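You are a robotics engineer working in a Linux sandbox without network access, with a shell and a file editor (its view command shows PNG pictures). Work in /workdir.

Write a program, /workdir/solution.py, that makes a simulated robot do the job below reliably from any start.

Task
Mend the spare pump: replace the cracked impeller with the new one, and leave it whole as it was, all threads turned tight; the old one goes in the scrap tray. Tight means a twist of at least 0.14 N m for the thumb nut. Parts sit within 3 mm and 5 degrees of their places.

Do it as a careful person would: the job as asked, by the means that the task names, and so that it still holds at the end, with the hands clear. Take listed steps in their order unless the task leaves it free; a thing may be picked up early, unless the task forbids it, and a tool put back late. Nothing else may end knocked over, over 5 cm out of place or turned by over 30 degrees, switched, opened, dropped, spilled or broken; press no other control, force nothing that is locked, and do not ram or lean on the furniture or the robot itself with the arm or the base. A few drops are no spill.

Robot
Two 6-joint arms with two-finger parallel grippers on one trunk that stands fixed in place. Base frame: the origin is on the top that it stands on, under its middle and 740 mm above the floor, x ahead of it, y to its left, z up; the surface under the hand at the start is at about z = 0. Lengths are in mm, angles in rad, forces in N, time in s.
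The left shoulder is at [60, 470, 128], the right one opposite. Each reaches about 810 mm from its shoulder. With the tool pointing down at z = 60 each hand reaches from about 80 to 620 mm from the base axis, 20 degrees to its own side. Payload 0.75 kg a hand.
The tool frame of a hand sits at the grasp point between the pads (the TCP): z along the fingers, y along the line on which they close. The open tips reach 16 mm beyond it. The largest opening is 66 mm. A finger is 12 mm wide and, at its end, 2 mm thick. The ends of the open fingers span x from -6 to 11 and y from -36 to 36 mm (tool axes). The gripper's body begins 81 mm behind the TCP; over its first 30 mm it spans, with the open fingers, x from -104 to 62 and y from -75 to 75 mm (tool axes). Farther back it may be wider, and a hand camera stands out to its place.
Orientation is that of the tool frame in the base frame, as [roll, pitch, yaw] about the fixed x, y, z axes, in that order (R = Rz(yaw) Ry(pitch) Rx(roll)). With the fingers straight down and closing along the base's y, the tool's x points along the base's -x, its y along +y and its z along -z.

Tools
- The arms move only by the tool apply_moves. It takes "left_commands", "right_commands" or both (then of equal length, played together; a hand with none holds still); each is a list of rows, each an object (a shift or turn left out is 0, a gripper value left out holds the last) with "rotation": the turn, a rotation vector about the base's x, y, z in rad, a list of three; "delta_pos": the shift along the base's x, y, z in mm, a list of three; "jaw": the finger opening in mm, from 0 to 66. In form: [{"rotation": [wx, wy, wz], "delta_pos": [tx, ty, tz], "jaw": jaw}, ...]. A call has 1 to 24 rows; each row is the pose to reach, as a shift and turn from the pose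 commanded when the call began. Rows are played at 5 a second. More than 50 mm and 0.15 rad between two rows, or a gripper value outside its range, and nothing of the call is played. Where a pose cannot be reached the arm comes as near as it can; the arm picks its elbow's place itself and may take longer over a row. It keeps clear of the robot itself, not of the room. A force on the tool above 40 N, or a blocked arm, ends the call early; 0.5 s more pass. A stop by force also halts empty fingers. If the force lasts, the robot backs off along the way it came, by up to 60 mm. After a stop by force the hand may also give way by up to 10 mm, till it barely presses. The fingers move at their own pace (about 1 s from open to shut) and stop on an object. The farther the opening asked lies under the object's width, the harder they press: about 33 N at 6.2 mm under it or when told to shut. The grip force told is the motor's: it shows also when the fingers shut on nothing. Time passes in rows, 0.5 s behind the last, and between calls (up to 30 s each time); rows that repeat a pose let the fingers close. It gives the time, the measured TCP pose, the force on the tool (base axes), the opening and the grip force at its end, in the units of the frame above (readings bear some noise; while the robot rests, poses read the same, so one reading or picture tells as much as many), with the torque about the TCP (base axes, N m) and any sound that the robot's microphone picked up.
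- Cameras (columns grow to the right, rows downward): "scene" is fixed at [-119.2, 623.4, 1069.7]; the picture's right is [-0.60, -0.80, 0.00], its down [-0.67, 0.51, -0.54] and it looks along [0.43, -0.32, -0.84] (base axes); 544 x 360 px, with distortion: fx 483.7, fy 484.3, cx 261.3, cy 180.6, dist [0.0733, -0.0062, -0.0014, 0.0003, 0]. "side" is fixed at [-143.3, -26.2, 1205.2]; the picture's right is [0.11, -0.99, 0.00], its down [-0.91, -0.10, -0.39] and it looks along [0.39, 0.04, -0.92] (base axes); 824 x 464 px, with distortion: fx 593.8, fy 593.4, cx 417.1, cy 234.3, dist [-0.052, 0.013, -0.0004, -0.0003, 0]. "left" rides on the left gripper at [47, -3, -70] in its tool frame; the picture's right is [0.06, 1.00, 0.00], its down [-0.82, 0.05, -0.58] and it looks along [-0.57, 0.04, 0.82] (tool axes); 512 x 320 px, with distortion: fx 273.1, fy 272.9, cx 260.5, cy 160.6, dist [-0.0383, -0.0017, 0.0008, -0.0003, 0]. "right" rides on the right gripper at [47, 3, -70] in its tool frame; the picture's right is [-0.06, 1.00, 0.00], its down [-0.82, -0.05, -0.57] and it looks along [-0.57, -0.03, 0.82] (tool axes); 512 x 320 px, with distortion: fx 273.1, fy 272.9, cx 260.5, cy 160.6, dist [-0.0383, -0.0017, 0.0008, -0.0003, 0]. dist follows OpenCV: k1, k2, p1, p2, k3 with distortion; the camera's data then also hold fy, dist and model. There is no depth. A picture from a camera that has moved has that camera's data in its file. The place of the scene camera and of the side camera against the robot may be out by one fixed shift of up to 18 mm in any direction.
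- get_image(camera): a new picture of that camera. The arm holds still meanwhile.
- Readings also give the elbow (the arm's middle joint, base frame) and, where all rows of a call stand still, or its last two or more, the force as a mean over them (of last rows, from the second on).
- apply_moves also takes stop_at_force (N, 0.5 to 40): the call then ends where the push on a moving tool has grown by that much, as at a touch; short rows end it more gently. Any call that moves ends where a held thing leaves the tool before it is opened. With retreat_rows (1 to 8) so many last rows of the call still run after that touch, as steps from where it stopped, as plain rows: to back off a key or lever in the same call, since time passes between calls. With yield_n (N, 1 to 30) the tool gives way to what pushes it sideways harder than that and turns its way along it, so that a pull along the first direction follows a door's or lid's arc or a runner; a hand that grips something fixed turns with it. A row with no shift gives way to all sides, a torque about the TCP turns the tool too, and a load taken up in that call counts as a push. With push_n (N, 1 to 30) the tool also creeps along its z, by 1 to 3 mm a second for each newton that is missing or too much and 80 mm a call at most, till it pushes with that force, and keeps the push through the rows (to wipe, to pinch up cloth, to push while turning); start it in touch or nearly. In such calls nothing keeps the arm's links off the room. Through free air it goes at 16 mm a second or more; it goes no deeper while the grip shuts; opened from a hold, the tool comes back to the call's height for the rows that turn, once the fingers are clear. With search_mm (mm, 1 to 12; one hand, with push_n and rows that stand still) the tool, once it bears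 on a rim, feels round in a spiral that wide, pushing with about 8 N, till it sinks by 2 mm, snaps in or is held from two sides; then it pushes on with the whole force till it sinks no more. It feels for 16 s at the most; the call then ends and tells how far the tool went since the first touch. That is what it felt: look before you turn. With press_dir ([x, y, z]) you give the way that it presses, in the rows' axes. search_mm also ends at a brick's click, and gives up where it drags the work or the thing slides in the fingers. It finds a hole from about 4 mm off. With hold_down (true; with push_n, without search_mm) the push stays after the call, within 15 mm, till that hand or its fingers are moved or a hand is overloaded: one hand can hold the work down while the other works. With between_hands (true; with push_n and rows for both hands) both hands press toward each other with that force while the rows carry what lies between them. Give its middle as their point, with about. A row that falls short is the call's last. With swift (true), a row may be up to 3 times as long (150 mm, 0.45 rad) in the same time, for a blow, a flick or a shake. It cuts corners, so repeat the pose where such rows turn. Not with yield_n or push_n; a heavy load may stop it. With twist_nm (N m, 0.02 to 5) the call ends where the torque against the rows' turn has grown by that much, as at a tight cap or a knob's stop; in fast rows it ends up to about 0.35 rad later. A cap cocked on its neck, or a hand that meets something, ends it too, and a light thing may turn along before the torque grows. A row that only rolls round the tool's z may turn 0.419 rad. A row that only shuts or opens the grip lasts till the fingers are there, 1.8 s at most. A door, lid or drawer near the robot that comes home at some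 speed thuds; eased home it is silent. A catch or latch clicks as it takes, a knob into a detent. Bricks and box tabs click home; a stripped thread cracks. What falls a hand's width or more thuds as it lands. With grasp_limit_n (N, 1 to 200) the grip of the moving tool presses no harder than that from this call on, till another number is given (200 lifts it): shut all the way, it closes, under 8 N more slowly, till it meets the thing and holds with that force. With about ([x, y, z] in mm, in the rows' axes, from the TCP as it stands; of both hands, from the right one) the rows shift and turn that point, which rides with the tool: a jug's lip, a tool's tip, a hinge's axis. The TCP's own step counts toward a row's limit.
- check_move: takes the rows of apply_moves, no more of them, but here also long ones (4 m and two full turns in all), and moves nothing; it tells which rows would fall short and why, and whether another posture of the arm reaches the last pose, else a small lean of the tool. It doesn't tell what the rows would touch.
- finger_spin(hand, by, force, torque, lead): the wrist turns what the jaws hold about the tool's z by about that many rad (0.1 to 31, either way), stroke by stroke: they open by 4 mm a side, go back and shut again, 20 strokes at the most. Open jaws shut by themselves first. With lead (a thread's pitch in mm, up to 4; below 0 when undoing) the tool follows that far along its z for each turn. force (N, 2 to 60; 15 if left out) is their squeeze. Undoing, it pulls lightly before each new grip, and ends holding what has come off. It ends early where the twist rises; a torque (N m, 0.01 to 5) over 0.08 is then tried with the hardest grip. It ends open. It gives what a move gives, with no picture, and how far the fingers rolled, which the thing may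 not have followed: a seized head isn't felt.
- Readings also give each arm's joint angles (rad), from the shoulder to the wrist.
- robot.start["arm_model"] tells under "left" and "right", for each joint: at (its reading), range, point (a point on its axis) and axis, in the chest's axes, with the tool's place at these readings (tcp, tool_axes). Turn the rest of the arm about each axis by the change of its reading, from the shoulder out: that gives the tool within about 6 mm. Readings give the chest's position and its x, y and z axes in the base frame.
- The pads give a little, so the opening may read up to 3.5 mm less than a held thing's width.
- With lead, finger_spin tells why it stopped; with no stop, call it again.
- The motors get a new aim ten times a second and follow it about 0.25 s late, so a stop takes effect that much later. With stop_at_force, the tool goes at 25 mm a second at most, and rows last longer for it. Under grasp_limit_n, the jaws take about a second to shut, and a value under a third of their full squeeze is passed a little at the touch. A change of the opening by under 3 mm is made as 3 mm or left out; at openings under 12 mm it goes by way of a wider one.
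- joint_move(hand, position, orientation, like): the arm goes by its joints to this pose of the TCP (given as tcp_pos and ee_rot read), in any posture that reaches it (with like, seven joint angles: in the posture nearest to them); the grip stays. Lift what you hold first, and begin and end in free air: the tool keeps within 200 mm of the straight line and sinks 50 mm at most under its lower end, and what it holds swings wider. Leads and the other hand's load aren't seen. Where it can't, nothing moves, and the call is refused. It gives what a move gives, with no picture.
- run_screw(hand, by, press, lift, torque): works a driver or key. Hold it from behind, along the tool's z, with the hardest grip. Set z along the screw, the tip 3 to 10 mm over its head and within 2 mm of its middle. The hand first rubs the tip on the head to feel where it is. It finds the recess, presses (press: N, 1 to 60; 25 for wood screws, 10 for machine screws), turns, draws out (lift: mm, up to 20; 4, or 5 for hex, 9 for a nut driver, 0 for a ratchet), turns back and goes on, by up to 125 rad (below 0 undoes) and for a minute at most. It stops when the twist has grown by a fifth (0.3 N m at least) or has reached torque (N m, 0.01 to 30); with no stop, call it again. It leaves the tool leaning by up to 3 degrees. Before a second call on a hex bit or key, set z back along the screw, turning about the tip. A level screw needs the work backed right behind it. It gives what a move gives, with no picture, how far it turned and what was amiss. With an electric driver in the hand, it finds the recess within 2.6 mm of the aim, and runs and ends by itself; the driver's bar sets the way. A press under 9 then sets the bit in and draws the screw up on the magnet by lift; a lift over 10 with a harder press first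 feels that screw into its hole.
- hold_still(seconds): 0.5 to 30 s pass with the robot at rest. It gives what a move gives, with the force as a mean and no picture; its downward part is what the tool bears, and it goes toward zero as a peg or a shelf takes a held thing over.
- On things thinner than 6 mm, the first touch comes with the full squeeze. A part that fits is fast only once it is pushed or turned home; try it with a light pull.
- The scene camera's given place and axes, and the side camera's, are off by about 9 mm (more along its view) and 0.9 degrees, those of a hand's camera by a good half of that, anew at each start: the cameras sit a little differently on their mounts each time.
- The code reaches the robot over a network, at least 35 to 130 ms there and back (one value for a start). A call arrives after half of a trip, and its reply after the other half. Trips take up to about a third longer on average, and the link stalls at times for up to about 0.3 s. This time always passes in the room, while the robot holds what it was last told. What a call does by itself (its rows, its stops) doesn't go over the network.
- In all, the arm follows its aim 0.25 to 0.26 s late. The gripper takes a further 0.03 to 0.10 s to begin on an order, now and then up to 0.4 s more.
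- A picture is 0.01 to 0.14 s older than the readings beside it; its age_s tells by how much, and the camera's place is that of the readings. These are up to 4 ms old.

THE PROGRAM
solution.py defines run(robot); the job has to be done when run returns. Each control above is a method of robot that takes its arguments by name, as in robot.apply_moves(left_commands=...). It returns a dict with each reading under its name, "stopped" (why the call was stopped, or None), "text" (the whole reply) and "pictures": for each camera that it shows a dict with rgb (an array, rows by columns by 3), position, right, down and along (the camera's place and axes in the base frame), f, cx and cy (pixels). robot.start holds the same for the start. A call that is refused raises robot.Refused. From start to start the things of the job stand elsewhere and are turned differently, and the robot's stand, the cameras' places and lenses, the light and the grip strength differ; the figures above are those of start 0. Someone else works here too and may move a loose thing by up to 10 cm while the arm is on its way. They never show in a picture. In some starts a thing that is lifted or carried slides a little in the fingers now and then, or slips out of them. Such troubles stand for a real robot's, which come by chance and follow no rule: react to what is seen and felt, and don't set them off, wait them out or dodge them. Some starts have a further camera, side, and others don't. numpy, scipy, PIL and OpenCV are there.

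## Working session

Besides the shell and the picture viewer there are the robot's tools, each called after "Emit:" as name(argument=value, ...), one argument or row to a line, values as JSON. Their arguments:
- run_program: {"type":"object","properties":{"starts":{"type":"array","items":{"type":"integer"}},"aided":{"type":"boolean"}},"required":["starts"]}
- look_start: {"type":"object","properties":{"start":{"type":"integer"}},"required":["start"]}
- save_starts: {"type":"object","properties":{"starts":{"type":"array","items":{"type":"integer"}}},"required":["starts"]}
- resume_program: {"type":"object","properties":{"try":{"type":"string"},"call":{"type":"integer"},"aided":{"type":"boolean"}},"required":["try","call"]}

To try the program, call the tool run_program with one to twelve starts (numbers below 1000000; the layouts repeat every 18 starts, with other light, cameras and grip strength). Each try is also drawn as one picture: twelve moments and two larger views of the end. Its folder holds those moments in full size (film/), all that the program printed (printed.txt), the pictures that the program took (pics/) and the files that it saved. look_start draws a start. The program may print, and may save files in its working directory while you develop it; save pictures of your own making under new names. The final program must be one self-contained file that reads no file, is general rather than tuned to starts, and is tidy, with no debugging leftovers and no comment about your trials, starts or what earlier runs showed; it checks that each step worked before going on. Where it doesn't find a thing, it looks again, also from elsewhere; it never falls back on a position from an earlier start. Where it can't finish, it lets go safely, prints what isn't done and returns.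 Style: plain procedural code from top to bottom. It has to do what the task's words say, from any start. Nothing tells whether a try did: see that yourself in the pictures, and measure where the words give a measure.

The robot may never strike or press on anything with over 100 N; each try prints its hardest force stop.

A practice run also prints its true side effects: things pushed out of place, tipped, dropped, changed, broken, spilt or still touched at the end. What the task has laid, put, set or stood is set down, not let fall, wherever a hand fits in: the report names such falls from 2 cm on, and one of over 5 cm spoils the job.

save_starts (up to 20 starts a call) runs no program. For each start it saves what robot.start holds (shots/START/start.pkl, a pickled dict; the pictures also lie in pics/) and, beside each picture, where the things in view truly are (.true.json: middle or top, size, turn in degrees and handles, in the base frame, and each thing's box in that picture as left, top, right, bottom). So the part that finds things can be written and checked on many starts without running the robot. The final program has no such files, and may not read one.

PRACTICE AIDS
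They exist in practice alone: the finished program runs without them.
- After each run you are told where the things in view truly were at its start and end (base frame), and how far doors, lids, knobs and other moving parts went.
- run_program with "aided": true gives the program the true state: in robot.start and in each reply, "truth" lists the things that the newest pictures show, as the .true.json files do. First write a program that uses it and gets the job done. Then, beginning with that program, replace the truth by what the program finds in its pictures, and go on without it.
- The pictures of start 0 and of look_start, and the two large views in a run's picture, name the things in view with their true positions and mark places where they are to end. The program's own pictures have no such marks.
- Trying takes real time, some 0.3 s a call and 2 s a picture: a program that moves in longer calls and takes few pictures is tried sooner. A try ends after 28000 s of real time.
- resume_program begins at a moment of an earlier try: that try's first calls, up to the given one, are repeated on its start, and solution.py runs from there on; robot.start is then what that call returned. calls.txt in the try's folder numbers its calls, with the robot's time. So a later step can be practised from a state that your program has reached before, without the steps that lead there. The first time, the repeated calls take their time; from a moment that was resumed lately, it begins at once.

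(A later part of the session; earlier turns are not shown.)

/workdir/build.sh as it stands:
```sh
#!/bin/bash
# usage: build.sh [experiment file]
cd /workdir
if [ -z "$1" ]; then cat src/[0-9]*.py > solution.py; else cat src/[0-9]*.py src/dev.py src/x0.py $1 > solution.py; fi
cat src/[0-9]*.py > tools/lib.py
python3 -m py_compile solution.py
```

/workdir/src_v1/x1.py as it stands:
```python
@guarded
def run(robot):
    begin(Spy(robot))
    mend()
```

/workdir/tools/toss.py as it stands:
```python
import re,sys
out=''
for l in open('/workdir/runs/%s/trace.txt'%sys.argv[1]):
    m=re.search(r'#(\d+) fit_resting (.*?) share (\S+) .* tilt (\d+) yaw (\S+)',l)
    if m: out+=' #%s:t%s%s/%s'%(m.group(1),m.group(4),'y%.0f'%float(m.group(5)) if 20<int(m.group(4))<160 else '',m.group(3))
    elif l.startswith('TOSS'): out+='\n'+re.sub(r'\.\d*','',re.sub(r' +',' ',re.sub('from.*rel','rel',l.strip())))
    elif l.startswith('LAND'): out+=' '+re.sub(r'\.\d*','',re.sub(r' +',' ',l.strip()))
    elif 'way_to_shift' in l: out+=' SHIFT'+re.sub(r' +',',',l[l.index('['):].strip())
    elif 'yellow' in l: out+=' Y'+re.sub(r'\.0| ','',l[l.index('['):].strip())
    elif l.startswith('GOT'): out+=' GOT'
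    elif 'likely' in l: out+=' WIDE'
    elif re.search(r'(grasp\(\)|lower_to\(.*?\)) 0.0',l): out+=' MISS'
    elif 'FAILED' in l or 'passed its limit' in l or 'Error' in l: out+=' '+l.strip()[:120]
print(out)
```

```bash
cd /workdir && sed -n 441,860p src/70_steps.py; cat src/dev.py src/x0.py src/x1.py
```

```text
    for centre in [S.pump[:3, 3]] if S.tray is None else [(S.tray[:3, 3] + S.pump[:3, 3]) / 2, S.pump[:3, 3]]:
        for twist in (twist_of(hand()), 2.4, 0.8, -0.8, -2.4):
            position = centre + [0, 0, 250]
            if clearance(position, twist, np.array(S.posts)) > 15:
                travel(leaned(hand_at(position, np.clip(twist, -2.7, 2.7))))
                views.append(look())
                tray = tray_in(views)
                if tray is not None:
                    S.tray = tray
                    return
    raise Failed("the scrap tray was not found")


def scrap(name):
    """Take the old impeller off the shaft, or up from where it fell, and set it down in the tray.

    Returns whether it lies there.
    """
    find_tray()
    pull_off(name) if name in S.fitted else fetch(name)
    S.correction = frame()
    toward = apply(inv(S.tray), [*S.shoulder, 0])
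    place = apply(S.tray, [*np.clip(toward[:2] / 20, [-20, -6], [20, 6]), 4 + PARTS[name].grip])
    goal = leaned(hand_at(place, best_twist(place, TWISTS, posts(), may_lean=True)[0]))
    travel(leaned(shift(z=40) @ goal))
    if feel_down(4) > 14:
        raise Failed("the old impeller met something over the tray")
    pose = hand() @ S.grip
    S.places[name] = shift(*pose[:2, 3], 4) @ spin(heading(pose))
    slacken()
    release(name)
    go(leaned(shift(z=60) @ goal), 10)
    pose, share = fit_resting(look(), name, ways_to_rest(name, pose[:3, 3], 24), 15)
    if share > 0.5:
        S.places[name] = pose
    find_tray()
    return in_tray(S.places[name][:3, 3])


# ---------------------------------------------------------------- parts on the pump

def seat_of(name):
    return S.pump @ S.seats[name]


def sweep(name):
    """The widest range of twists through which the hand can turn as it holds a part on its seat."""
    twists = np.linspace(-2.7, 2.7, 55)
    position = apply(seat_of(name), [0, 0, PARTS[name].grip])
    runs = ndimage.label([clearance(position, twist, np.array(S.posts)) > 12 for twist in twists])[0]
    if not runs.any():
        raise Failed(f"there is no room to turn the {name}")
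    free = twists[runs == 1 + np.bincount(runs)[1:].argmax()]
    return free[0], free[-1]


def on_seat(name):
    """Look at a part's place on the pump. Returns how far over its seat it sits, or None if it is not there."""
    item, view, others = PARTS[name], sight_pump(), placed(pump_shape(name), S.pump)
    # Upright first; a part that is only just on may sit askew.
    for tilt, aside, highest, reach in ((0.005, 0.2, item.rest + 5, 6), (0.1, 1.0, item.entry + 3, 14)):
        trials = [fit_shape(view, item.shape, seat_of(name) @ shift(z=rise), [tilt, tilt, 0.1, aside, aside, 4], others,
                            np.geomspace(reach, 2, reach // 4 + 3)) for rise in np.arange(0, highest, 3)]
        pose, share = max(trials, key=lambda trial: trial[1])
        if showing(view, name, pose, share) > 0.55:
            rise = pose[2, 3] - seat_of(name)[2, 3]
            S.fitted[name] = shift(z=rise) @ S.seats[name]
            return rise
    S.fitted.pop(name, None)
    return None


def grip_on_pump(name, twist):
    """Grip a part that sits on the pump."""
    S.correction, pose = S.at_pump, S.pump @ S.fitted[name]
    for _ in range(3):
        travel(over(name, pose, twist, 10), PARTS[name].jaw)
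        sight_pump()
        if close_on(name, pose, twist):
            return
    raise Failed(f"the {name} could not be gripped")


def comes_off():
    """Pull the held nut straight up, lightly. Returns whether it followed."""
    slacken()
    start = hand()[2, 3]
    stopped = climb(14, 1.5, stop_at_force=15)
    return not stopped and hand()[2, 3] - start > 4.5 and S.reply["left_force"][2] > -10


def stroke(name, twist, **options):
    """Turn a gripped nut along its thread to this twist of the wrist. Returns why it was stopped, or None."""
    before, S.held = twist_of(hand()), None
    height = hand()[2, 3] + PITCH * (twist - before) / (2 * np.pi)
    stopped = roll(before - twist, hand_at([*seat_of(name)[:2, 3], height], 0), **options)
    rise = S.fitted[name][2, 3] - NUT_SEAT + PITCH * (twist_of(hand()) - before) / (2 * np.pi)
    S.fitted[name] = shift(z=np.clip(rise, 0, THREAD)) @ S.seats[name]
    return stopped


def regrip(name, twist):
    """Let go of a nut, turn the wrist back and grip it anew."""
    release(name)
    goal = hand_at(apply(S.pump @ S.fitted[name], [0, 0, PARTS[name].grip]), 0)
    if not roll(twist_of(hand()) - twist, goal):
        S.sag = np.clip((S.sag + S.aim - S.joints) / 2, -0.025, 0.025)
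        error = hand()[:3, 3] - goal[:3, 3]
        if norm(error[:2]) < 3.5 and abs(error[2]) < 4.5 and grasp(name):
            return
    back_off(name)
    grip_on_pump(name, twist)


def unscrew(name):
    """Turn a nut off its stud."""
    low, high = sweep(name)
    grip_on_pump(name, low)
    for _ in range(int(14 * 2 * np.pi / (high - low))):
        stroke(name, high)
        if S.fitted[name][2, 3] > NUT_SEAT + THREAD - 0.3:
            S.held, S.grip = name, inv(hand_down([0, 0, hand()[2, 3] - (S.pump @ S.fitted[name])[2, 3]], 0))
            if comes_off():
                del S.fitted[name]
                climb(25)
                return fit_grip(look())
            slacken()
        regrip(name, low)
    raise Failed(f"the {name} does not come off")


def note_shaft():
    """Take the turn of the square shaft from the vanes of the old impeller."""
    name, S.correction = "old impeller", S.at_pump
    for twist in (twist_of(hand()), 0.9, 0):
        travel(over(name, seat_of(name), twist, 20))
        view = sight_pump()
        pose, share = max((fit_shape(view, PARTS[name].shape, seat_of(name) @ spin(yaw), [0.005, 0.005, 0.3, 0.5, 0.5, 0.5])
                           for yaw in np.arange(6) * np.pi / 12), key=lambda trial: trial[1])
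        if share > 0.5:
            seat = S.seats[name] @ spin(heading(inv(seat_of(name)) @ pose))
            S.seats[name] = S.seats["new impeller"] = S.fitted[name] = seat
            return
    raise Failed("the old impeller does not show on the shaft")


def shaft_twist(name):
    """The twist with which to work on the pump's axis; on an impeller the fingers come down over two vanes."""
    twists = twists_for(name, seat_of(name)) if "impeller" in name else [0.9]
    return min(twists, key=lambda twist: abs(twist - 0.9))


def pull_off(name):
    """Lift the housing off its studs, or pull the cap or the impeller off the shaft."""
    item = PARTS[name]
    if name == "old impeller":
        note_shaft()
    grip_on_pump(name, shaft_twist(name))
    for _ in range(8):
        rise = height_over(seat_of(name)[2, 3])
        if rise > item.entry + 6:
            del S.fitted[name]
            return fit_grip(look())
        climb(max(item.entry + 12 - rise, 15), 3, stop_at_force=20 if name == "housing" else 38)
    raise Failed(f"the {name} does not come off")


def over_seat(name, twist, height):
    """The pose of the hand, nearest to this twist, in which the held part is so high over its seat."""
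    symmetry = PARTS[name].symmetry
    poses = [seat_of(name) @ spin(2 * np.pi * k / symmetry) @ shift(z=height) @ inv(S.grip) for k in range(symmetry)]
    return min(poses, key=lambda pose: abs(twist_of(pose) - twist))


def wiggle():
    """Circle and twist the held part a little under a light push, so that it slips off an edge it has caught on."""
    rows = []
    for part in np.arange(1, 25) / 24:
        size, angle = min(1, 4 * part, 6 * (1 - part)), 2 * np.pi * part
        rows.append({"delta_pos": [3.5 * size * np.cos(3 * angle), 3.5 * size * np.sin(3 * angle), 0],
                     "rotation": [0, 0, 0.04 * size * np.sin(2 * angle)]})
    command(rows, push_n=3)


def sink(name):
    """Lower the held part onto its seat. Returns how far it stays over the place where a light push should leave it."""
    level = seat_of(name)[2, 3] + PARTS[name].rest
    if feel_down(level) > 0.8:
        fit_grip(look())
    return height_over(level)


def insert(name, twist, search=False):
    """Bring the held part onto its studs or shaft, as far as a light push takes it."""
    item, seat, S.correction = PARTS[name], seat_of(name)[:3, 3], S.at_pump
    for _ in range(4):
        travel(over_seat(name, twist, item.entry + 14))
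        for _ in range(2):
            if fit_grip(look() if name == "housing" else sight_pump()) < 0.55:
                raise Failed(f"the {name} does not show upright between the fingers")
            line_up(over_seat(name, twist, item.entry + 7), item.grip, 0.4)
        gap = sink(name)
        for _ in range(3 if name == "housing" else 1):
            if search or gap > 0.8:
                wiggle() if name == "housing" else command([{}] * 4, push_n=min(item.push, 15), search_mm=4)
                gap = sink(name)
        if gap < 1.8 and norm((hand() @ S.grip)[:2, 3] - seat[:2]) < 4 + 0.1 * item.radius:
            S.fitted[name] = shift(z=max(gap + item.rest, 0)) @ S.seats[name]
            return
        climb(item.entry + 14 - height_over(seat[2]), 4, stop_at_force=25)
    raise Failed(f"the {name} does not go on")


def press(force):
    """Push the held part down in short steps, giving way sideways, till it bears this force."""
    for _ in range(40):
        x, y, z = S.reply["left_force"]
        if z > force or move(shift(0.15 * x, 0.15 * y, -np.clip((force - z) / 4, 1, 4)) @ hand(), 2):
            return


def push_on(name):
    """Put the impeller, the cap or the housing on the pump. Returns whether it shows to be home."""
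    item, again = PARTS[name], name in S.fitted
    if again and S.fitted[name][2, 3] < item.seat[2, 3] + item.rest:
        grip_on_pump(name, shaft_twist(name))
    else:
        pull_off(name) if again else fetch(name)
        insert(name, shaft_twist(name))
    press(item.push * (1.3 if again else 1))
    S.fitted[name] = S.seats[name]
    back_off(name)
    rise = on_seat(name)
    if rise is None:
        find_again(name)
    return rise is not None and rise < 1.5


def start_thread(name):
    """Put a nut on its stud and turn it till it no longer lifts off."""
    (low, high), rise = sweep(name), THREAD
    if name in S.fitted:
        rise = min(S.fitted[name][2, 3] - NUT_SEAT, THREAD)
        grip_on_pump(name, high)
        feel_down(NUT_SEAT + rise)
    else:
        fetch(name)
        insert(name, high - 0.06)
    for _ in range(4):
        roll(twist_of(hand()) - low, twist_nm=0.15)
        if not comes_off():
            S.fitted[name] = shift(z=max(rise - PITCH * (high - low) / (2 * np.pi), 0)) @ S.seats[name]
            return back_off(name)
        del S.fitted[name]
        rise = THREAD
        insert(name, high - 0.06, search=True)
    raise Failed(f"the {name} does not take the thread")


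def twist_felt():
    return S.reply["left_ft_torque"][2]


def turn_left(name):
    """How far a nut is reckoned to have to turn till it is less than a turn over its seat."""
    return (S.fitted[name][2, 3] - NUT_SEAT - 0.6) * 2 * np.pi / PITCH


def run_down(name):
    """Spin a nut down in whole strokes, till it is near its seat or the twist rises."""
    low, high = sweep(name)
    grip_on_pump(name, high)
    while not stroke(name, max(low, high - turn_left(name)), twist_nm=0.22):
        S.idle.append(twist_felt())
        if turn_left(name) < 0.5:
            break
        regrip(name, high)
    back_off(name)


def tighten(name):
    """Turn a nut in short steps. Returns whether the twist, less the wrist's own friction, came well over the mark."""
    low, high = sweep(name)
    grip_on_pump(name, high)
    idle, felt, strained = max(np.median(S.idle or [0]), 0), [0, 0, 0], 0
    while twist_of(hand()) > low + 0.25 and np.mean(felt[-3:]) < TIGHT and strained < 16 and S.opening > S.width - 1.2:
        stroke(name, twist_of(hand()) - (0.2 if felt[-1] < 0.06 else 0.06 if felt[-1] < 0.16 else 0.02))
        felt.append(twist_felt() - idle)
        strained += felt[-1] > 0.12
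    back_off(name)
    return np.mean(felt[-3:]) >= TIGHT or (strained == 16 and np.mean(felt[-8:]) > 0.165)


def screw_on(name):
    """Put a nut on its stud, run it down and turn it tight. Returns whether it shows to be home."""
    start_thread(name)
    for _ in range(8):
        if turn_left(name) > 2:
            run_down(name)
        if tighten(name):
            break
    else:
        raise Failed(f"the {name} does not turn tight")
    rise = on_seat(name)
    if rise is None or rise > 2:
        raise Failed(f"the {name} is tight but not down on the housing")
    return True


# ---------------------------------------------------------------- the job

def find_again(name):
    """See where a part that has left the fingers came to rest: on its seat or on the table."""
    lost = middle_of(name, hand() @ S.grip)
    S.fitted.pop(name, None)
    S.places[name] = shift(*lost)
    back_off(name)
    if name != "housing" and norm(lost[:2] - seat_of(name)[:2, 3]) < 15 and on_seat(name) is not None:
        del S.places[name]
    else:
        locate(name)


def take_off(name):
    """Take a part off its seat, or off wherever on the pump it has fallen, and set it down. Returns whether it is off."""
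    if name in S.fitted:
        unscrew(name) if name in NUTS else pull_off(name)
    elif name == "housing" or S.places[name][2, 3] > DECK / 2:
        fetch(name)
    if S.held:
        park()
    return name not in S.fitted


def let_go():
    """Get the hand empty and clear: set down what it carries, open it on what is fitted, or find what it has lost."""
    if S.held and has_slipped():
        find_again(S.held)
    elif S.held and S.held not in S.fitted:
        climb(20, stop_at_force=25)
        park()
    else:
        back_off(S.held or NUTS[0])


def see_through(step, name):
    """Do a step till it has worked, beginning afresh where the part slips or anything else goes wrong."""
    setbacks = 0
    for attempt in range(10):
        try:
            if attempt:
                let_go()
            if step(name):
                return
        except Failed as trouble:
            setbacks += not isinstance(trouble, Slipped)
            if setbacks == 3:
                raise
    raise Failed(f"the {name} does not end up where it belongs")


def look_round():
    """Find the pump, the tray and the new impeller, and keep a place free for the housing."""
    views = find_pump(S.robot.start)
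    survey(views)
    S.tray = tray_in(views)
    if S.tray is None:
        find_tray()
    blue = blue_patches(views)
    S.places["new impeller"] = shift(*blue[0]) if blue else S.pump
    if not blue:
        locate("new impeller")
    S.places["housing"] = shift(*free_spot("housing")[:2, 3])


def withdraw():
    """Take the hand up and back to where it started."""
    S.correction = frame()
    travel(leaned(hand_at(S.pump[:3, 3] + [0, 0, 300], 0)))
    go(leaned(hand_at(S.robot.start["left_tcp_pos"], 0)))


def run(robot):
    steps = [(take_off, name, f"take the {name} off") for name in (*NUTS, "housing", "cap")]
    steps += [(scrap, "old impeller", "set the old impeller down in the scrap tray")]
    steps += [(push_on, name, f"put the {name} on") for name in ("new impeller", "cap", "housing")]
    steps += [(screw_on, name, f"turn the {name} tight") for name in NUTS]
    undone = [text for _, _, text in steps]
    try:
        begin(robot)
        look_round()
        for step, name, text in steps:
            try:
                see_through(step, name)
                undone.remove(text)
            except Failed as trouble:
                # The work can go on without a lost nut or the old impeller, but not without the other parts.
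                if name in S.fitted or name not in (*NUTS, "old impeller"):
                    raise
                print(f"Could not {text}: {trouble}.")
                let_go()
        withdraw()
    except (Failed, robot.Refused) as trouble:
        print(f"Stopped: {trouble}.")
        try:
            let_go()
            climb(40, stop_at_force=20)
        except (Failed, robot.Refused) as trouble:
            print(f"The hand could not get clear: {trouble}.")
    print(f"Not done: {'; '.join(undone)}." if undone else
          "Done: the new impeller is in, the pump is closed and tight, and the old impeller is in the tray.")

# ================================================================ DEV
import pickle, time as _time, os, traceback
np.set_printoptions(precision=2, suppress=True, linewidth=200)
DEV=SimpleNamespace(n=0,calls=0,log=[],truth={},verbose=True)
_say=print
def print(*a,**k):
    with open('trace.txt','a') as f: _say(*a,**k,file=f)
class Spy:
    def __init__(s,robot): s._r=robot; s.start=robot.start; s.Refused=robot.Refused
    def __getattr__(s,name):
        f=getattr(s._r,name)
        def g(**kw):
            r=f(**kw); DEV.calls+=1
            if name=='get_image': DEV.pic=r['pictures'][kw['camera']]
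            if r.get('truth') is not None: DEV.truth=r['truth']
            extra=[l for l in r['text'].split('\n') if not l.startswith(('time:','left_','right_','chest','taken','left joints allow'))]
            extra=[l for l in extra if 'changed by as much as was asked' not in l and not l.startswith('stops so far')]
            if extra: print('   #%d'%DEV.calls,name,'|',' / '.join(extra))
            return r
        return g
def truth(*names):
    for t in DEV.truth:
        if any(n in t['name'] for n in names): print('   TRUE',t['name'],t.get('centre'),'yaw',t['yaw'],'tilt',t.get('tilt'),t.get('foot_top_z'))
def status(tag=''):
    h=hand(); r=S.reply
    print('   #%d t%.0f'%(DEV.calls,r['time']),tag,'hand',apply(inv(S.pump),h[:3,3]),'lean',np.degrees(h[:2,2]),'yaw%.1f'%np.degrees(hand_yaw(h)),'F',r['left_force'],'Tz',r['left_ft_torque'][2],'jaw',r['left_opening'],'lead',difference(true_pose(S.aim),h)[3:].round(1))
def state(): return {k:v for k,v in vars(S).items() if k not in('robot',)}
def checkpoint(name):
    pickle.dump((state(),DEV.calls),open('ck_%s.pkl'%name,'wb')); print('CK',name,end=' ')
def restore(robot,path):
    st,DEV.calls=pickle.load(open(path,'rb')); vars(S).update(st); S.robot=Spy(robot)
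    if 'left_opening' in robot.start: read(robot.start)
    import json,glob
    from PIL import Image
    S.robot.start=dict(robot.start,pictures={},left_tcp_pos=[300,400,310])
    for f in glob.glob(os.path.dirname(path)+'/pics/000_*.png'):
        S.robot.start['pictures'][f.split('_')[-1][:-4]]=dict(json.load(open(f[:-4]+'.json')),rgb=np.array(Image.open(f).convert('RGB')))
    if 'open' not in st: S.open=np.ones(TABLE.shape[:2],bool)
    S.open=S.open&(norm(np.maximum(TABLE,0),axis=2)>=50); S.posts=S.posts+[(-40,0,25,600)]+[(x,y,0,600) for x,y,_ in TABLE[-1,::5]]
    if 'wood' not in st: S.wood=np.array([5.15,0.58,0.07])
    if 'aim' not in st: S.aim=S.joints+SAG; S.sag=SAG; S.fallen=set()
_look=look
def look():
    v=_look(); v.call=DEV.calls
    DEV.log.append(dict(call=DEV.calls,pic=DEV.pic,state=pickle.loads(pickle.dumps({k:x for k,x in state().items() if k not in('reply','sightings','model','room','views','posts')})),fits=[],truth=DEV.truth))
    return v
_fit_shape=fit_shape
def fit_shape(view,shape,pose,slack,others=(),reaches=(6,4,3,2),prior=None):
    p,q=_fit_shape(view,shape,pose,slack,others,reaches,prior)
    if DEV.log and getattr(view,'call',None)==DEV.log[-1]['call'] and reaches[-1]<=2:
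        DEV.log[-1]['fits'].append((q,edges_in_view(view,shape,p,others)[1].astype(np.float32),inv(view.pose)@p))
    return p,q
_fit_pump=fit_pump
def fit_pump(view,pose,*a,**k):
    p,q=_fit_pump(view,pose,*a,**k); d=difference(p@shift(z=120),pose@shift(z=120))
    if DEV.verbose: print('   #%d pump fit %.2f'%(DEV.calls,q),np.degrees(d[:3]),d[3:])
    return p,q
def finish():
    pickle.dump(DEV.log,open('log.pkl','wb'))
def guarded(f):
    def run(robot):
        DEV.log=[]; DEV.calls=0
        try: f(robot)
        except Exception as e: print(traceback.format_exc()); _say('EXC at',DEV.calls,repr(e))
        finish()
    return run
def _trace(name,show=lambda r:'',ck=False):
    f=globals()[name]
    def g(*a,**k):
        if ck:
            checkpoint('%d'%DEV.calls); print('==',name,*[x for x in a if isinstance(x,str)],S.held or '')
            if name=='find_again': print('SLIP',a[0],'at',(hand()@S.grip)[:3,3],'rel',(inv(S.pump)@hand()@S.grip)[:2,3])
        r=f(*a,**k)
        if not ck: status('%s%s %s'%(name,tuple(np.round(x,2).item() for x in a if isinstance(x,(int,float))),show(r)))
        return r
    globals()[name]=g
for _n in ('unscrew','park','pull_off','scrap','push_on','screw_on','tighten','find_again','put_right','let_go'): _trace(_n,ck=True)
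for _n in ('line_up','roll'): _trace(_n,lambda r:r or '')
for _n in ('lower_to','grasp','feel_down','comes_off'): _trace(_n,lambda r:np.round(float(r),1))
def _quiet(name,show):
    f=globals()[name]
    def g(*a,**k):
        r=f(*a,**k)
        if not DEV.mute: print('   #%d'%DEV.calls,name,*show(r,*a))
        return r
    globals()[name]=g
_quiet('fit_grip',lambda r,v:(S.held,'share %.2f'%r,S.grip[:3,3],'tilt',np.degrees(S.grip[:2,2]),'yaw %.1f'%np.degrees(heading(inv(S.grip)))))
_quiet('fit_resting',lambda r,v,n,p,*a:(n,'share %.2f'%r[1],r[0][:3,3],'moved',middle_of(n,r[0])-middle_of(n,p[0]),'tilt %.0f yaw %.1f'%(np.degrees(tilt_of(r[0])),np.degrees(heading(r[0])))))
_quiet('on_seat',lambda r,n:(n,'rise',r,'shares',np.array([f[0] for f in DEV.log[-1]['fits']])))
_quiet('tray_in',lambda r,v:(len(v),None if r is None else (r[:2,3],'%.0f'%np.degrees(heading(r)))))

DEV.mute=False
_lp=likely_places
def likely_places(*a):
    DEV.mute=True; r=_lp(*a); DEV.mute=False; print('   likely',a[1],[p[:2] for p in r[:4]]); return r
_quiet('hinted_places',lambda r,n,l:('yellow',[p[:2].tolist() for p in r]))
_quiet('way_to_shift',lambda r,n:(np.array(r),))
_fi=Failed.__init__
def _finit(s,*a):
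    _fi(s,*a)
    if not isinstance(s,Slipped): print('   #%d FAILED'%DEV.calls,*a,'<-',' '.join(f.name for f in traceback.extract_stack()[-7:-1] if f.name!='g'))
Failed.__init__=_finit
_run=run
@guarded
def run(robot):
    _run(Spy(robot))
```

```bash
cd /workdir && ls runs | tail -12; cat tools/ts.sh; for r in 080 081 082 083 084; do echo == $r; ls -d runs/${r}*; grep -E "TOSS|LAND|drop|GOT|FAILED|tilt [0-9.]* hand" runs/${r}*/trace.txt | cut -c1-220 | head -12; done
```

```text
073_start42
074_start42
075_start42
076_start42
077_start42
078_start42
079_start42
080_start42
081_start42
082_start42
083_start42
084_start42
#!/bin/bash
python3 /workdir/tools/toss.py $1 | sed 's/LAND \[[^]]*-72[0-9]\] rel \[[^]]*\] tilt [0-9]*/OFF/g; s/<- .*run run//; s/ #[0-9]*:t0\/1\.[0-9]*/./g; s/WIDE\( WIDE\)\{3,\}/WIDE*/g'; date
== 080
runs/080_start42
GOT housing
TOSS 0 housing from [330.7  104.54 167.35] rel [127.18   0.07 167.35]
LAND [314.  89.  41.] rel [110. -15.  41.] tilt 11
GOT housing
TOSS 1 housing from [333.45 106.77 165.61] rel [129.95   2.28 165.61]
LAND [332. 127.  34.] rel [129.  23.  34.] tilt 0
GOT housing
TOSS 2 housing from [280.4  121.27 171.98] rel [ 77.04  17.29 171.98]
LAND [374. 199.  34.] rel [171.  94.  34.] tilt 0
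GOT housing
TOSS 3 housing from [378.42 206.41  48.35] rel [175.89 101.47  48.35]
LAND [380. 206.  34.] rel [177. 101.  34.] tilt 0
== 081
runs/081_start42
GOT housing
   #487 t788 tilt 1.17 hand [-185.83  138.19  136.04] lean [ -9.98 -51.46] yaw177.2 F [-0.6, -0.3, 1.8] Tz -0.01 jaw 22.7 lead [ 0.3 -0.4 -4.2]
TOSS 0 housing from [  5.85 183.93 111.03] rel [-196.89   82.62  111.03]
LAND [-52. 229.  34.] rel [-254.  128.   34.] tilt 0
GOT housing
   #530 t854 tilt 1.15 hand [-188.28  135.25  148.63] lean [-10.04 -50.96] yaw50.3 F [-0.4, -0.5, 1.3] Tz 0.04 jaw 22.7 lead [-0.1 -1.9  0.8]
TOSS 1 housing from [  2.63 180.25 122.  ] rel [-200.14   78.97  122.  ]
LAND [-92. 179.  31.] rel [-295.   79.   31.] tilt 140
   #562 FAILED the hand met something as it turned <- run run fetch put_right travel
drop housing the hand met something as it turned
== 082
runs/082_start42
== 083
runs/083_start42
GOT housing
   #487 t786 tilt 1.76 hand [137.16  32.31 179.75] lean [ 35.88 -42.93] yaw22.7 F [0.1, 0.4, 1.3] Tz 0.03 jaw 22.7 lead [ 1.1  1.4 -2.7]
TOSS 0 housing from [379.45  90.61 193.11] rel [175.79 -14.33 193.11]
LAND [387.  10.  34.] rel [183. -95.  34.] tilt 0
GOT housing
   #530 t857 tilt 1.42 hand [137.15  32.18 143.66] lean [ 36.05 -43.88] yaw-50.3 F [0.9, -1.0, 2.0] Tz -0.03 jaw 22.7 lead [  1.2   0.9 -14.6]
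TOSS 1 housing from [379.31  89.39 136.14] rel [175.64 -15.55 136.14]
LAND [316. 296.  37.] rel [114. 192.  37.] tilt 90
GOT housing
   #626 t1059 tilt 1.59 hand [140.24  28.68 161.35] lean [ 36.67 -43.96] yaw-55.5 F [0.2, -1.6, 1.8] Tz 0.03 jaw 22.5 lead [ 0.9  0.1 -1.6]
TOSS 2 housing from [383.47  85.2  164.04] rel [179.76 -19.78 164.04]
LAND [435. 126.  34.] rel [232.  21.  34.] tilt 0
== 084
runs/084_start42
GOT housing
   #483 FAILED a pose is out of the arm's reach <- run run travel go move joints_at
drop housing a pose is out of the arm's reach
```

```bash
cd /workdir && cp -r src /tmp/src_084 && ./build.sh src/x1.py
```

```text
(no output)
```

Emit:
run_program(
  starts=[54,55,56,57,58,59,60,61,62,63,64,65],
)

```text
start 54: the program ran to its end; ended at 1251 s after 825 calls; force stops 0; side effects: none; picture: runs/085_start54/film.png
truly, at the start (base frame, mm): new impeller middle [397.0, 198.0, 11.0], turned -115.0 degrees; pump housing middle [245.0, 200.0, 117.0], turned -90.0 degrees; shaft cap middle [250.0, 200.0, 114.0], turned -90.0 degrees; thumb nut middle [298.0, 200.0, 132.0], turned -90.0 degrees; thumb nut middle [230.0, 244.0, 132.0], turned -90.0 degrees; thumb nut middle [230.0, 156.0, 132.0], turned -90.0 degrees; scrap top [259.0, 66.0, 4.0], turned 178.0 degrees; leaflet middle [554.0, 503.0, 133.0], turned -94.0 degrees; scrap tray middle [259.0, 66.0, 14.0], turned 178.0 degrees
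truly, at the end (base frame, mm): new impeller middle [250.0, 200.0, 96.0], turned -89.0 degrees; pump housing middle [246.0, 200.0, 117.0], turned -89.0 degrees; shaft cap middle [250.0, 200.0, 114.0], turned -87.0 degrees; thumb nut middle [298.0, 200.0, 132.0], turned -150.0 degrees; thumb nut middle [230.0, 244.0, 132.0], turned -63.0 degrees; thumb nut middle [230.0, 156.0, 132.0], turned 40.0 degrees; cracked impeller middle [250.0, 74.0, 15.0], turned -25.0 degrees; scrap top [259.0, 65.0, 4.0], turned 178.0 degrees; leaflet middle [554.0, 503.0, 133.0], turned -94.0 degrees

start 55: the program ran to its end; ended at 1418 s after 880 calls; force stops 0; side effects: none; picture: runs/085_start55/film.png
truly, at the start (base frame, mm): new impeller middle [278.0, 148.0, 11.0], turned 79.0 degrees; pump housing middle [145.0, 150.0, 117.0], turned -90.0 degrees; thumb nut middle [198.0, 150.0, 132.0], turned -90.0 degrees; thumb nut middle [130.0, 194.0, 132.0], turned -90.0 degrees; thumb nut middle [130.0, 106.0, 132.0], turned -90.0 degrees; scrap top [135.0, -70.0, 4.0], turned -90.0 degrees; leaflet middle [316.0, 569.0, 133.0], turned -93.0 degrees
truly, at the end (base frame, mm): new impeller middle [150.0, 150.0, 96.0], turned 90.0 degrees; pump housing middle [146.0, 150.0, 117.0], turned -90.0 degrees; shaft cap middle [150.0, 150.0, 114.0], turned -118.0 degrees; thumb nut middle [198.0, 150.0, 132.0], turned -81.0 degrees; thumb nut middle [130.0, 194.0, 132.0], turned 145.0 degrees; thumb nut middle [130.0, 106.0, 132.0], turned -67.0 degrees; cracked impeller middle [133.0, -45.0, 15.0], turned -68.0 degrees; scrap top [135.0, -70.0, 4.0], turned -90.0 degrees; leaflet middle [316.0, 569.0, 133.0], turned -93.0 degrees

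start 56: the program ran to its end; ended at 1333 s after 873 calls; force stops 0; side effects: none; picture: runs/085_start56/film.png
truly, at the start (base frame, mm): new impeller middle [66.0, 134.0, 11.0], turned 161.0 degrees; pump housing middle [195.0, 100.0, 117.0], turned -90.0 degrees; thumb nut middle [248.0, 100.0, 132.0], turned -90.0 degrees; thumb nut middle [180.0, 144.0, 132.0], turned -90.0 degrees; thumb nut middle [180.0, 56.0, 132.0], turned -90.0 degrees; scrap top [185.0, -120.0, 4.0], turned -90.0 degrees; leaflet middle [491.0, 420.0, 133.0], turned -94.0 degrees
truly, at the end (base frame, mm): new impeller middle [200.0, 100.0, 96.0], turned 0.0 degrees; pump housing middle [196.0, 101.0, 117.0], turned -90.0 degrees; shaft cap middle [200.0, 100.0, 114.0], turned -88.0 degrees; thumb nut middle [248.0, 100.0, 132.0], turned -88.0 degrees; thumb nut middle [180.0, 144.0, 132.0], turned 123.0 degrees; thumb nut middle [180.0, 56.0, 132.0], turned 125.0 degrees; cracked impeller middle [177.0, -96.0, 15.0], turned -90.0 degrees; scrap top [185.0, -120.0, 4.0], turned -90.0 degrees; leaflet middle [491.0, 420.0, 133.0], turned -94.0 degrees

start 57: the program ran to its end; ended at 1231 s after 840 calls; force stops 0; side effects: none; picture: runs/085_start57/film.png
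truly, at the start (base frame, mm): new impeller middle [369.0, 162.0, 11.0], turned -120.0 degrees; pump housing middle [245.0, 200.0, 117.0], turned -90.0 degrees; shaft cap middle [250.0, 200.0, 114.0], turned -90.0 degrees; thumb nut middle [298.0, 200.0, 132.0], turned -90.0 degrees; thumb nut middle [230.0, 244.0, 132.0], turned -90.0 degrees; thumb nut middle [230.0, 156.0, 132.0], turned -90.0 degrees; scrap top [235.0, -20.0, 4.0], turned -90.0 degrees; leaflet middle [471.0, 595.0, 133.0], turned -92.0 degrees
truly, at the end (base frame, mm): new impeller middle [250.0, 200.0, 96.0], turned -90.0 degrees; pump housing middle [245.0, 200.0, 117.0], turned -90.0 degrees; shaft cap middle [250.0, 200.0, 114.0], turned -89.0 degrees; thumb nut middle [298.0, 200.0, 132.0], turned -154.0 degrees; thumb nut middle [230.0, 244.0, 132.0], turned 11.0 degrees; thumb nut middle [230.0, 156.0, 132.0], turned 124.0 degrees; cracked impeller middle [232.0, -2.0, 15.0], turned -58.0 degrees; scrap top [235.0, -20.0, 4.0], turned -90.0 degrees; leaflet middle [471.0, 595.0, 133.0], turned -92.0 degrees

start 58: the program ran to its end; ended at 1359 s after 847 calls; force stops 0; side effects: none; picture: runs/085_start58/film.png
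truly, at the start (base frame, mm): new impeller middle [284.0, 312.0, 11.0], turned 168.0 degrees; pump housing middle [245.0, 150.0, 117.0], turned -90.0 degrees; shaft cap middle [250.0, 150.0, 114.0], turned -90.0 degrees; thumb nut middle [298.0, 150.0, 132.0], turned -90.0 degrees; thumb nut middle [230.0, 194.0, 132.0], turned -90.0 degrees; thumb nut middle [230.0, 106.0, 132.0], turned -90.0 degrees; scrap top [235.0, -70.0, 4.0], turned -90.0 degrees; leaflet middle [548.0, 417.0, 133.0], turned -88.0 degrees
truly, at the end (base frame, mm): new impeller middle [250.0, 150.0, 96.0], turned -180.0 degrees; pump housing middle [246.0, 150.0, 117.0], turned -90.0 degrees; shaft cap middle [250.0, 150.0, 114.0], turned -86.0 degrees; thumb nut middle [298.0, 150.0, 132.0], turned -154.0 degrees; thumb nut middle [230.0, 194.0, 132.0], turned -67.0 degrees; thumb nut middle [230.0, 106.0, 132.0], turned 129.0 degrees; cracked impeller middle [233.0, -39.0, 15.0], turned -84.0 degrees; scrap top [235.0, -70.0, 4.0], turned -90.0 degrees; leaflet middle [548.0, 417.0, 133.0], turned -88.0 degrees

start 59: the program ran to its end; ended at 1371 s after 892 calls; force stops 0; side effects: none; picture: runs/085_start59/film.png
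truly, at the start (base frame, mm): new impeller middle [82.0, 283.0, 11.0], turned -67.0 degrees; pump housing middle [145.0, 150.0, 117.0], turned -90.0 degrees; thumb nut middle [198.0, 150.0, 132.0], turned -90.0 degrees; thumb nut middle [130.0, 194.0, 132.0], turned -90.0 degrees; thumb nut middle [130.0, 106.0, 132.0], turned -90.0 degrees; scrap top [289.0, 147.0, 4.0], turned -80.0 degrees; leaflet middle [392.0, 472.0, 133.0], turned -71.0 degrees
truly, at the end (base frame, mm): new impeller middle [150.0, 150.0, 96.0], turned -90.0 degrees; pump housing middle [145.0, 151.0, 117.0], turned -90.0 degrees; shaft cap middle [150.0, 150.0, 115.0], turned -94.0 degrees; thumb nut middle [198.0, 150.0, 132.0], turned -74.0 degrees; thumb nut middle [130.0, 194.0, 132.0], turned -159.0 degrees; thumb nut middle [130.0, 106.0, 132.0], turned 111.0 degrees; cracked impeller middle [279.0, 157.0, 15.0], turned -67.0 degrees; scrap top [289.0, 147.0, 4.0], turned -80.0 degrees; leaflet middle [392.0, 472.0, 133.0], turned -71.0 degrees

start 60: the program ran to its end; ended at 1271 s after 840 calls; force stops 0; side effects: none; picture: runs/085_start60/film.png
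truly, at the start (base frame, mm): new impeller middle [318.0, 285.0, 11.0], turned -131.0 degrees; pump housing middle [195.0, 100.0, 117.0], turned -90.0 degrees; thumb nut middle [248.0, 100.0, 132.0], turned -90.0 degrees; thumb nut middle [180.0, 144.0, 132.0], turned -90.0 degrees; thumb nut middle [180.0, 56.0, 132.0], turned -90.0 degrees; scrap top [185.0, -120.0, 4.0], turned -90.0 degrees; leaflet middle [508.0, 426.0, 133.0], turned -87.0 degrees
truly, at the end (base frame, mm): new impeller middle [200.0, 100.0, 96.0], turned -180.0 degrees; pump housing middle [195.0, 101.0, 117.0], turned -90.0 degrees; shaft cap middle [200.0, 100.0, 114.0], turned -91.0 degrees; thumb nut middle [248.0, 100.0, 132.0], turned -163.0 degrees; thumb nut middle [180.0, 144.0, 132.0], turned -155.0 degrees; thumb nut middle [180.0, 56.0, 132.0], turned 109.0 degrees; cracked impeller middle [181.0, -101.0, 15.0], turned -90.0 degrees; scrap top [185.0, -120.0, 4.0], turned -90.0 degrees; leaflet middle [508.0, 426.0, 133.0], turned -87.0 degrees

start 61: the program ran to its end; ended at 1324 s after 862 calls; force stops 0; side effects: none; picture: runs/085_start61/film.png
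truly, at the start (base frame, mm): new impeller middle [65.0, 297.0, 11.0], turned -132.0 degrees; pump housing middle [245.0, 150.0, 117.0], turned -90.0 degrees; thumb nut middle [298.0, 150.0, 132.0], turned -90.0 degrees; thumb nut middle [230.0, 194.0, 132.0], turned -90.0 degrees; thumb nut middle [230.0, 106.0, 132.0], turned -90.0 degrees; scrap top [235.0, -70.0, 4.0], turned -90.0 degrees; leaflet middle [502.0, 441.0, 133.0], turned -82.0 degrees
truly, at the end (base frame, mm): new impeller middle [250.0, 150.0, 96.0], turned -90.0 degrees; pump housing middle [245.0, 150.0, 117.0], turned -89.0 degrees; shaft cap middle [250.0, 150.0, 114.0], turned -114.0 degrees; thumb nut middle [298.0, 150.0, 132.0], turned -154.0 degrees; thumb nut middle [230.0, 194.0, 132.0], turned 24.0 degrees; thumb nut middle [230.0, 106.0, 132.0], turned 23.0 degrees; cracked impeller middle [227.0, -45.0, 15.0], turned -84.0 degrees; scrap top [235.0, -70.0, 4.0], turned -90.0 degrees; leaflet middle [502.0, 441.0, 133.0], turned -82.0 degrees

start 62: the program ran to its end; ended at 1291 s after 860 calls; force stops 0; side effects: none; picture: runs/085_start62/film.png
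truly, at the start (base frame, mm): new impeller middle [225.0, 276.0, 11.0], turned 4.0 degrees; pump housing middle [195.0, 100.0, 117.0], turned -90.0 degrees; thumb nut middle [248.0, 100.0, 132.0], turned -90.0 degrees; thumb nut middle [180.0, 144.0, 132.0], turned -90.0 degrees; thumb nut middle [180.0, 56.0, 132.0], turned -90.0 degrees; scrap top [185.0, -120.0, 4.0], turned -90.0 degrees; leaflet middle [397.0, 334.0, 133.0], turned -90.0 degrees
truly, at the end (base frame, mm): new impeller middle [200.0, 100.0, 96.0], turned -90.0 degrees; pump housing middle [195.0, 100.0, 117.0], turned -90.0 degrees; shaft cap middle [200.0, 100.0, 114.0], turned 143.0 degrees; thumb nut middle [248.0, 100.0, 132.0], turned -72.0 degrees; thumb nut middle [180.0, 144.0, 132.0], turned -164.0 degrees; thumb nut middle [180.0, 56.0, 132.0], turned 76.0 degrees; cracked impeller middle [180.0, -105.0, 15.0], turned -90.0 degrees; scrap top [185.0, -120.0, 4.0], turned -90.0 degrees; leaflet middle [397.0, 334.0, 133.0], turned -90.0 degrees

start 63: the program ran to its end; ended at 1410 s after 925 calls; force stops 0; side effects: none; picture: runs/085_start63/film.png
truly, at the start (base frame, mm): new impeller middle [345.0, 28.0, 11.0], turned 47.0 degrees; pump housing middle [195.0, 50.0, 117.0], turned -90.0 degrees; thumb nut middle [248.0, 50.0, 132.0], turned -90.0 degrees; thumb nut middle [180.0, 94.0, 132.0], turned -90.0 degrees; thumb nut middle [180.0, 6.0, 132.0], turned -90.0 degrees; scrap top [185.0, -170.0, 4.0], turned -90.0 degrees; scrap tray middle [185.0, -170.0, 14.0], turned -90.0 degrees; leaflet middle [419.0, 428.0, 133.0], turned -82.0 degrees
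truly, at the end (base frame, mm): new impeller middle [200.0, 50.0, 96.0], turned 90.0 degrees; pump housing middle [195.0, 51.0, 117.0], turned -90.0 degrees; shaft cap middle [200.0, 50.0, 114.0], turned -89.0 degrees; thumb nut middle [248.0, 50.0, 132.0], turned -172.0 degrees; thumb nut middle [180.0, 94.0, 132.0], turned 69.0 degrees; thumb nut middle [180.0, 6.0, 132.0], turned -6.0 degrees; cracked impeller middle [179.0, -154.0, 15.0], turned -92.0 degrees; scrap top [185.0, -170.0, 4.0], turned -90.0 degrees; leaflet middle [419.0, 428.0, 133.0], turned -82.0 degrees

start 64: the program ran to its end; ended at 1345 s after 875 calls; force stops 0; side effects: none; picture: runs/085_start64/film.png
truly, at the start (base frame, mm): new impeller middle [315.0, 383.0, 11.0], turned -133.0 degrees; pump housing middle [245.0, 150.0, 117.0], turned -90.0 degrees; thumb nut middle [298.0, 150.0, 132.0], turned -90.0 degrees; thumb nut middle [230.0, 194.0, 132.0], turned -90.0 degrees; thumb nut middle [230.0, 106.0, 132.0], turned -90.0 degrees; scrap top [235.0, -70.0, 4.0], turned -90.0 degrees; leaflet middle [542.0, 437.0, 133.0], turned -83.0 degrees
truly, at the end (base frame, mm): new impeller middle [250.0, 150.0, 96.0], turned 180.0 degrees; pump housing middle [245.0, 150.0, 117.0], turned -90.0 degrees; shaft cap middle [250.0, 150.0, 114.0], turned -112.0 degrees; thumb nut middle [298.0, 150.0, 132.0], turned -164.0 degrees; thumb nut middle [230.0, 194.0, 132.0], turned 24.0 degrees; thumb nut middle [230.0, 106.0, 132.0], turned 13.0 degrees; cracked impeller middle [229.0, -46.0, 15.0], turned -58.0 degrees; scrap top [235.0, -71.0, 4.0], turned -90.0 degrees; leaflet middle [542.0, 437.0, 133.0], turned -83.0 degrees

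start 65: the program ran to its end; ended at 1225 s after 820 calls; force stops 0; side effects: none; picture: runs/085_start65/film.png
truly, at the start (base frame, mm): new impeller middle [270.0, 343.0, 11.0], turned -110.0 degrees; pump housing middle [245.0, 200.0, 117.0], turned -90.0 degrees; thumb nut middle [298.0, 200.0, 132.0], turned -90.0 degrees; thumb nut middle [230.0, 244.0, 132.0], turned -90.0 degrees; thumb nut middle [230.0, 156.0, 132.0], turned -90.0 degrees; scrap top [235.0, -20.0, 4.0], turned -90.0 degrees; leaflet middle [528.0, 390.0, 133.0], turned -98.0 degrees
truly, at the end (base frame, mm): new impeller middle [250.0, 200.0, 96.0], turned -94.0 degrees; pump housing middle [245.0, 200.0, 117.0], turned -89.0 degrees; shaft cap middle [250.0, 200.0, 114.0], turned -88.0 degrees; thumb nut middle [298.0, 200.0, 132.0], turned 28.0 degrees; thumb nut middle [230.0, 244.0, 132.0], turned 17.0 degrees; thumb nut middle [230.0, 156.0, 132.0], turned 142.0 degrees; cracked impeller middle [227.0, -7.0, 15.0], turned -57.0 degrees; scrap top [235.0, -20.0, 4.0], turned -90.0 degrees; leaflet middle [528.0, 390.0, 133.0], turned -98.0 degrees
```

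```bash
cd /workdir; for d in runs/085_*; do echo "$d: $(grep -E '^(Done|Not done|Stopped|Could not)' $d/trace.txt | cut -c1-60) | slips $(grep -c SLIP $d/trace.txt) failed $(grep -c FAILED $d/trace.txt)"; done; python3 tools/sum.py 085 | sed 's/search#[0-9]*\[[^]]*\] /s /g; s/T[0-9]*\[[0-9,]*,\([0-9]*\)\]/T\1/g' | cut -c1-400; ls runs/085_start59; cat runs/085_start59/printed.txt | head -30
```

```text
runs/085_start54: Done: the new impeller is in, the pump is closed and tight,  | slips 0 failed 0
runs/085_start55: Done: the new impeller is in, the pump is closed and tight,  | slips 0 failed 0
runs/085_start56: Done: the new impeller is in, the pump is closed and tight,  | slips 0 failed 0
runs/085_start57: Done: the new impeller is in, the pump is closed and tight,  | slips 0 failed 0
runs/085_start58: Done: the new impeller is in, the pump is closed and tight,  | slips 0 failed 0
runs/085_start59: Done: the new impeller is in, the pump is closed and tight,  | slips 0 failed 0
runs/085_start60: Done: the new impeller is in, the pump is closed and tight,  | slips 0 failed 0
runs/085_start61: Done: the new impeller is in, the pump is closed and tight,  | slips 0 failed 0
runs/085_start62: Done: the new impeller is in, the pump is closed and tight,  | slips 0 failed 0
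runs/085_start63: Done: the new impeller is in, the pump is closed and tight,  | slips 0 failed 0
runs/085_start64: Done: the new impeller is in, the pump is closed and tight,  | slips 0 failed 0
runs/085_start65: Done: the new impeller is in, the pump is closed and tight,  | slips 0 failed 0
085_start54 s r0.3 r0.1 r0.1 T23 r0.4 T27 r0.1 T23 r0.6 DONE
085_start55 r0.2 WIDE r-0.1 r0.2 s T28 r0.5 s T26 r0.3 s T24 r0.4 DONE
085_start56 WIDE s r0.3 s r-0.0 r0.2 s T28 r0.7 T26 r0.6 T26 r0.7 DONE
085_start57 s r0.7 r-0.1 r0.1 T29 r0.3 T23 r0.3 T30 r0.2 DONE
085_start58 r0.4 r-0.1 r0.1 T26 r0.6 s T26 r0.3 s T25 r0.9 DONE
085_start59 r0.0 r1.1 r0.1 s T28 r0.3 T5 T29 r0.4 s T23 r0.4 DONE
085_start60 r0.3 r-0.1 r0.0 T31 r0.5 s T24 r0.5 T29 r0.3 DONE
085_start61 r0.4 r-0.0 r0.1 T24 r0.6 s T30 r0.4 T30 r0.3 DONE
085_start62 r0.3 WIDE r-0.1 r0.2 T24 r0.1 T27 r0.3 T24 r0.5 DONE
085_start63 r0.3 r0.1 r0.0 s T28 r0.5 s T27 r0.3 s T26 r0.4 DONE
085_start64 s r0.7 WIDE s r-0.1 r0.1 T21 r-0.0 s T30 r0.2 s T28 r0.2 DONE
085_start65 s r0.5 r-0.2 r0.1 T27 r0.1 T25 r0.2 T29 r-0.1 DONE
calls.txt
ck_143.pkl
ck_155.pkl
ck_17.pkl
ck_215.pkl
ck_226.pkl
ck_242.pkl
ck_256.pkl
ck_273.pkl
ck_285.pkl
ck_289.pkl
ck_326.pkl
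ck_379.pkl
ck_426.pkl
ck_476.pkl
ck_553.pkl
ck_598.pkl
ck_666.pkl
ck_721.pkl
ck_73.pkl
ck_763.pkl
ck_84.pkl
ck_846.pkl
film
film.png
log.pkl
pics
printed.txt
solution.py
trace.txt
```

```bash
cd /workdir && sed -n '/CK 426/,/CK 476/p' runs/085_start59/trace.txt | cut -c1-220; sed -n '455,478p' runs/085_start59/calls.txt | cut -c1-200; grep -h "on_seat cap" runs/06[09]_*/trace.txt runs/085_*/trace.txt | awk '{print $5}' | cut -c1-5 | sort -n | tr '\n' ' '
```

```text
CK 426 == push_on housing 
   #428 t687 roll(0.95,)  hand [  1.61   3.4  186.23] lean [-0.02 -0.27] yaw-75.2 F [1.3, -1.5, -2.1] Tz 0.01 jaw 28.5 lead [ 1.7 -4.   6.9]
   #431 fit_resting housing share 0.91 [143.36 -24.81  -0.2 ] moved [-0.33  1.52  0.  ] tilt 0 yaw -8.1
   #434 fit_resting housing share 0.89 [144.17 -25.82   0.02] moved [ 0.77 -1.05  0.  ] tilt 0 yaw -8.0
   #437 t700 line_up()  hand [   8.04 -172.59   88.18] lean [ 0.03 -0.02] yaw-84.0 F [0.7, -3.2, 1.6] Tz 0.03 jaw 38.0 lead [ 3.1 -1.4  0.1]
   #439 t703 lower_to(63.02,) 1.0 hand [   7.84 -171.5    63.43] lean [ 0.04 -0.08] yaw-84.0 F [-1.1, -0.3, 1.2] Tz 0.03 jaw 38.0 lead [ 3.2 -2.4 -1.4]
   #440 t705 grasp() 1.0 hand [   8.34 -171.41   63.43] lean [ 0.04 -0.08] yaw-84.5 F [0.1, 0.0, 4.4] Tz 0.05 jaw 22.8 lead [ 2.7 -2.5 -1.4]
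   #446 fit_grip housing share 0.85 [-0.86  0.31 63.06] tilt [ 0.02 -0.32] yaw 103.2
   #450 t720 line_up(63, 0.4)  hand [ -0.2    1.31 202.77] lean [-0.43 -0.1 ] yaw-77.2 F [-0.3, -0.8, 1.7] Tz -0.01 jaw 22.8 lead [ 2.3 -0.6 -0.7]
   #451 fit_grip housing share 0.85 [-0.87  0.29 63.07] tilt [ 0.03 -0.28] yaw 103.2
   #456 t730 line_up(63, 0.4)  hand [  0.39   0.6  201.78] lean [-0.32 -0.08] yaw-77.0 F [0.1, -2.4, 1.1] Tz 0.03 jaw 22.8 lead [ 2.4 -0.7 -0.7]
   #469 t747 feel_down(84.5,) -1.2 hand [  0.18   1.79 146.33] lean [-0.25 -0.3 ] yaw-77.3 F [0.1, -0.3, 8.5] Tz 0.07 jaw 22.8 lead [ 2.4 -1.6 -2.9]
   #476 pump fit 0.91 [-0.17 -0.41  0.01] [0.06 1.06 0.14]
   #476 on_seat housing rise 0.09234310024054082 shares [0.91 0.9  0.91 0.91]
CK 476 == screw_on first nut 
455 727.9 s apply_moves
456 729.8 s apply_moves
457 731.3 s apply_moves
458 732.7 s apply_moves
459 734.1 s apply_moves
460 735.5 s apply_moves
461 737.0 s apply_moves
462 738.4 s apply_moves
463 739.9 s apply_moves
464 741.3 s apply_moves
465 742.7 s apply_moves
466 744.1 s apply_moves
467 745.2 s apply_moves
468 746.2 s apply_moves
469 747.2 s apply_moves
470 748.1 s apply_moves
471 748.9 s apply_moves
472 749.7 s apply_moves
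473 750.5 s apply_moves
474 752.0 s apply_moves
475 753.4 s apply_moves
476 753.5 s get_image
477 755.5 s apply_moves
478 756.9 s apply_moves
-0.32 -0.31 -0.26 -0.24 -0.24 -0.24 -0.22 -0.17 -0.14 -0.11 -0.11 -0.10 -0.10 -0.09 -0.07 -0.07 -0.06 -0.06 -0.06 -0.04 -0.04 -0.03 -0.02 -0.00 0.008 0.013 0.081 0.082 0.084 0.098 0.206 0.742 0.813 1.059 1.083 
```

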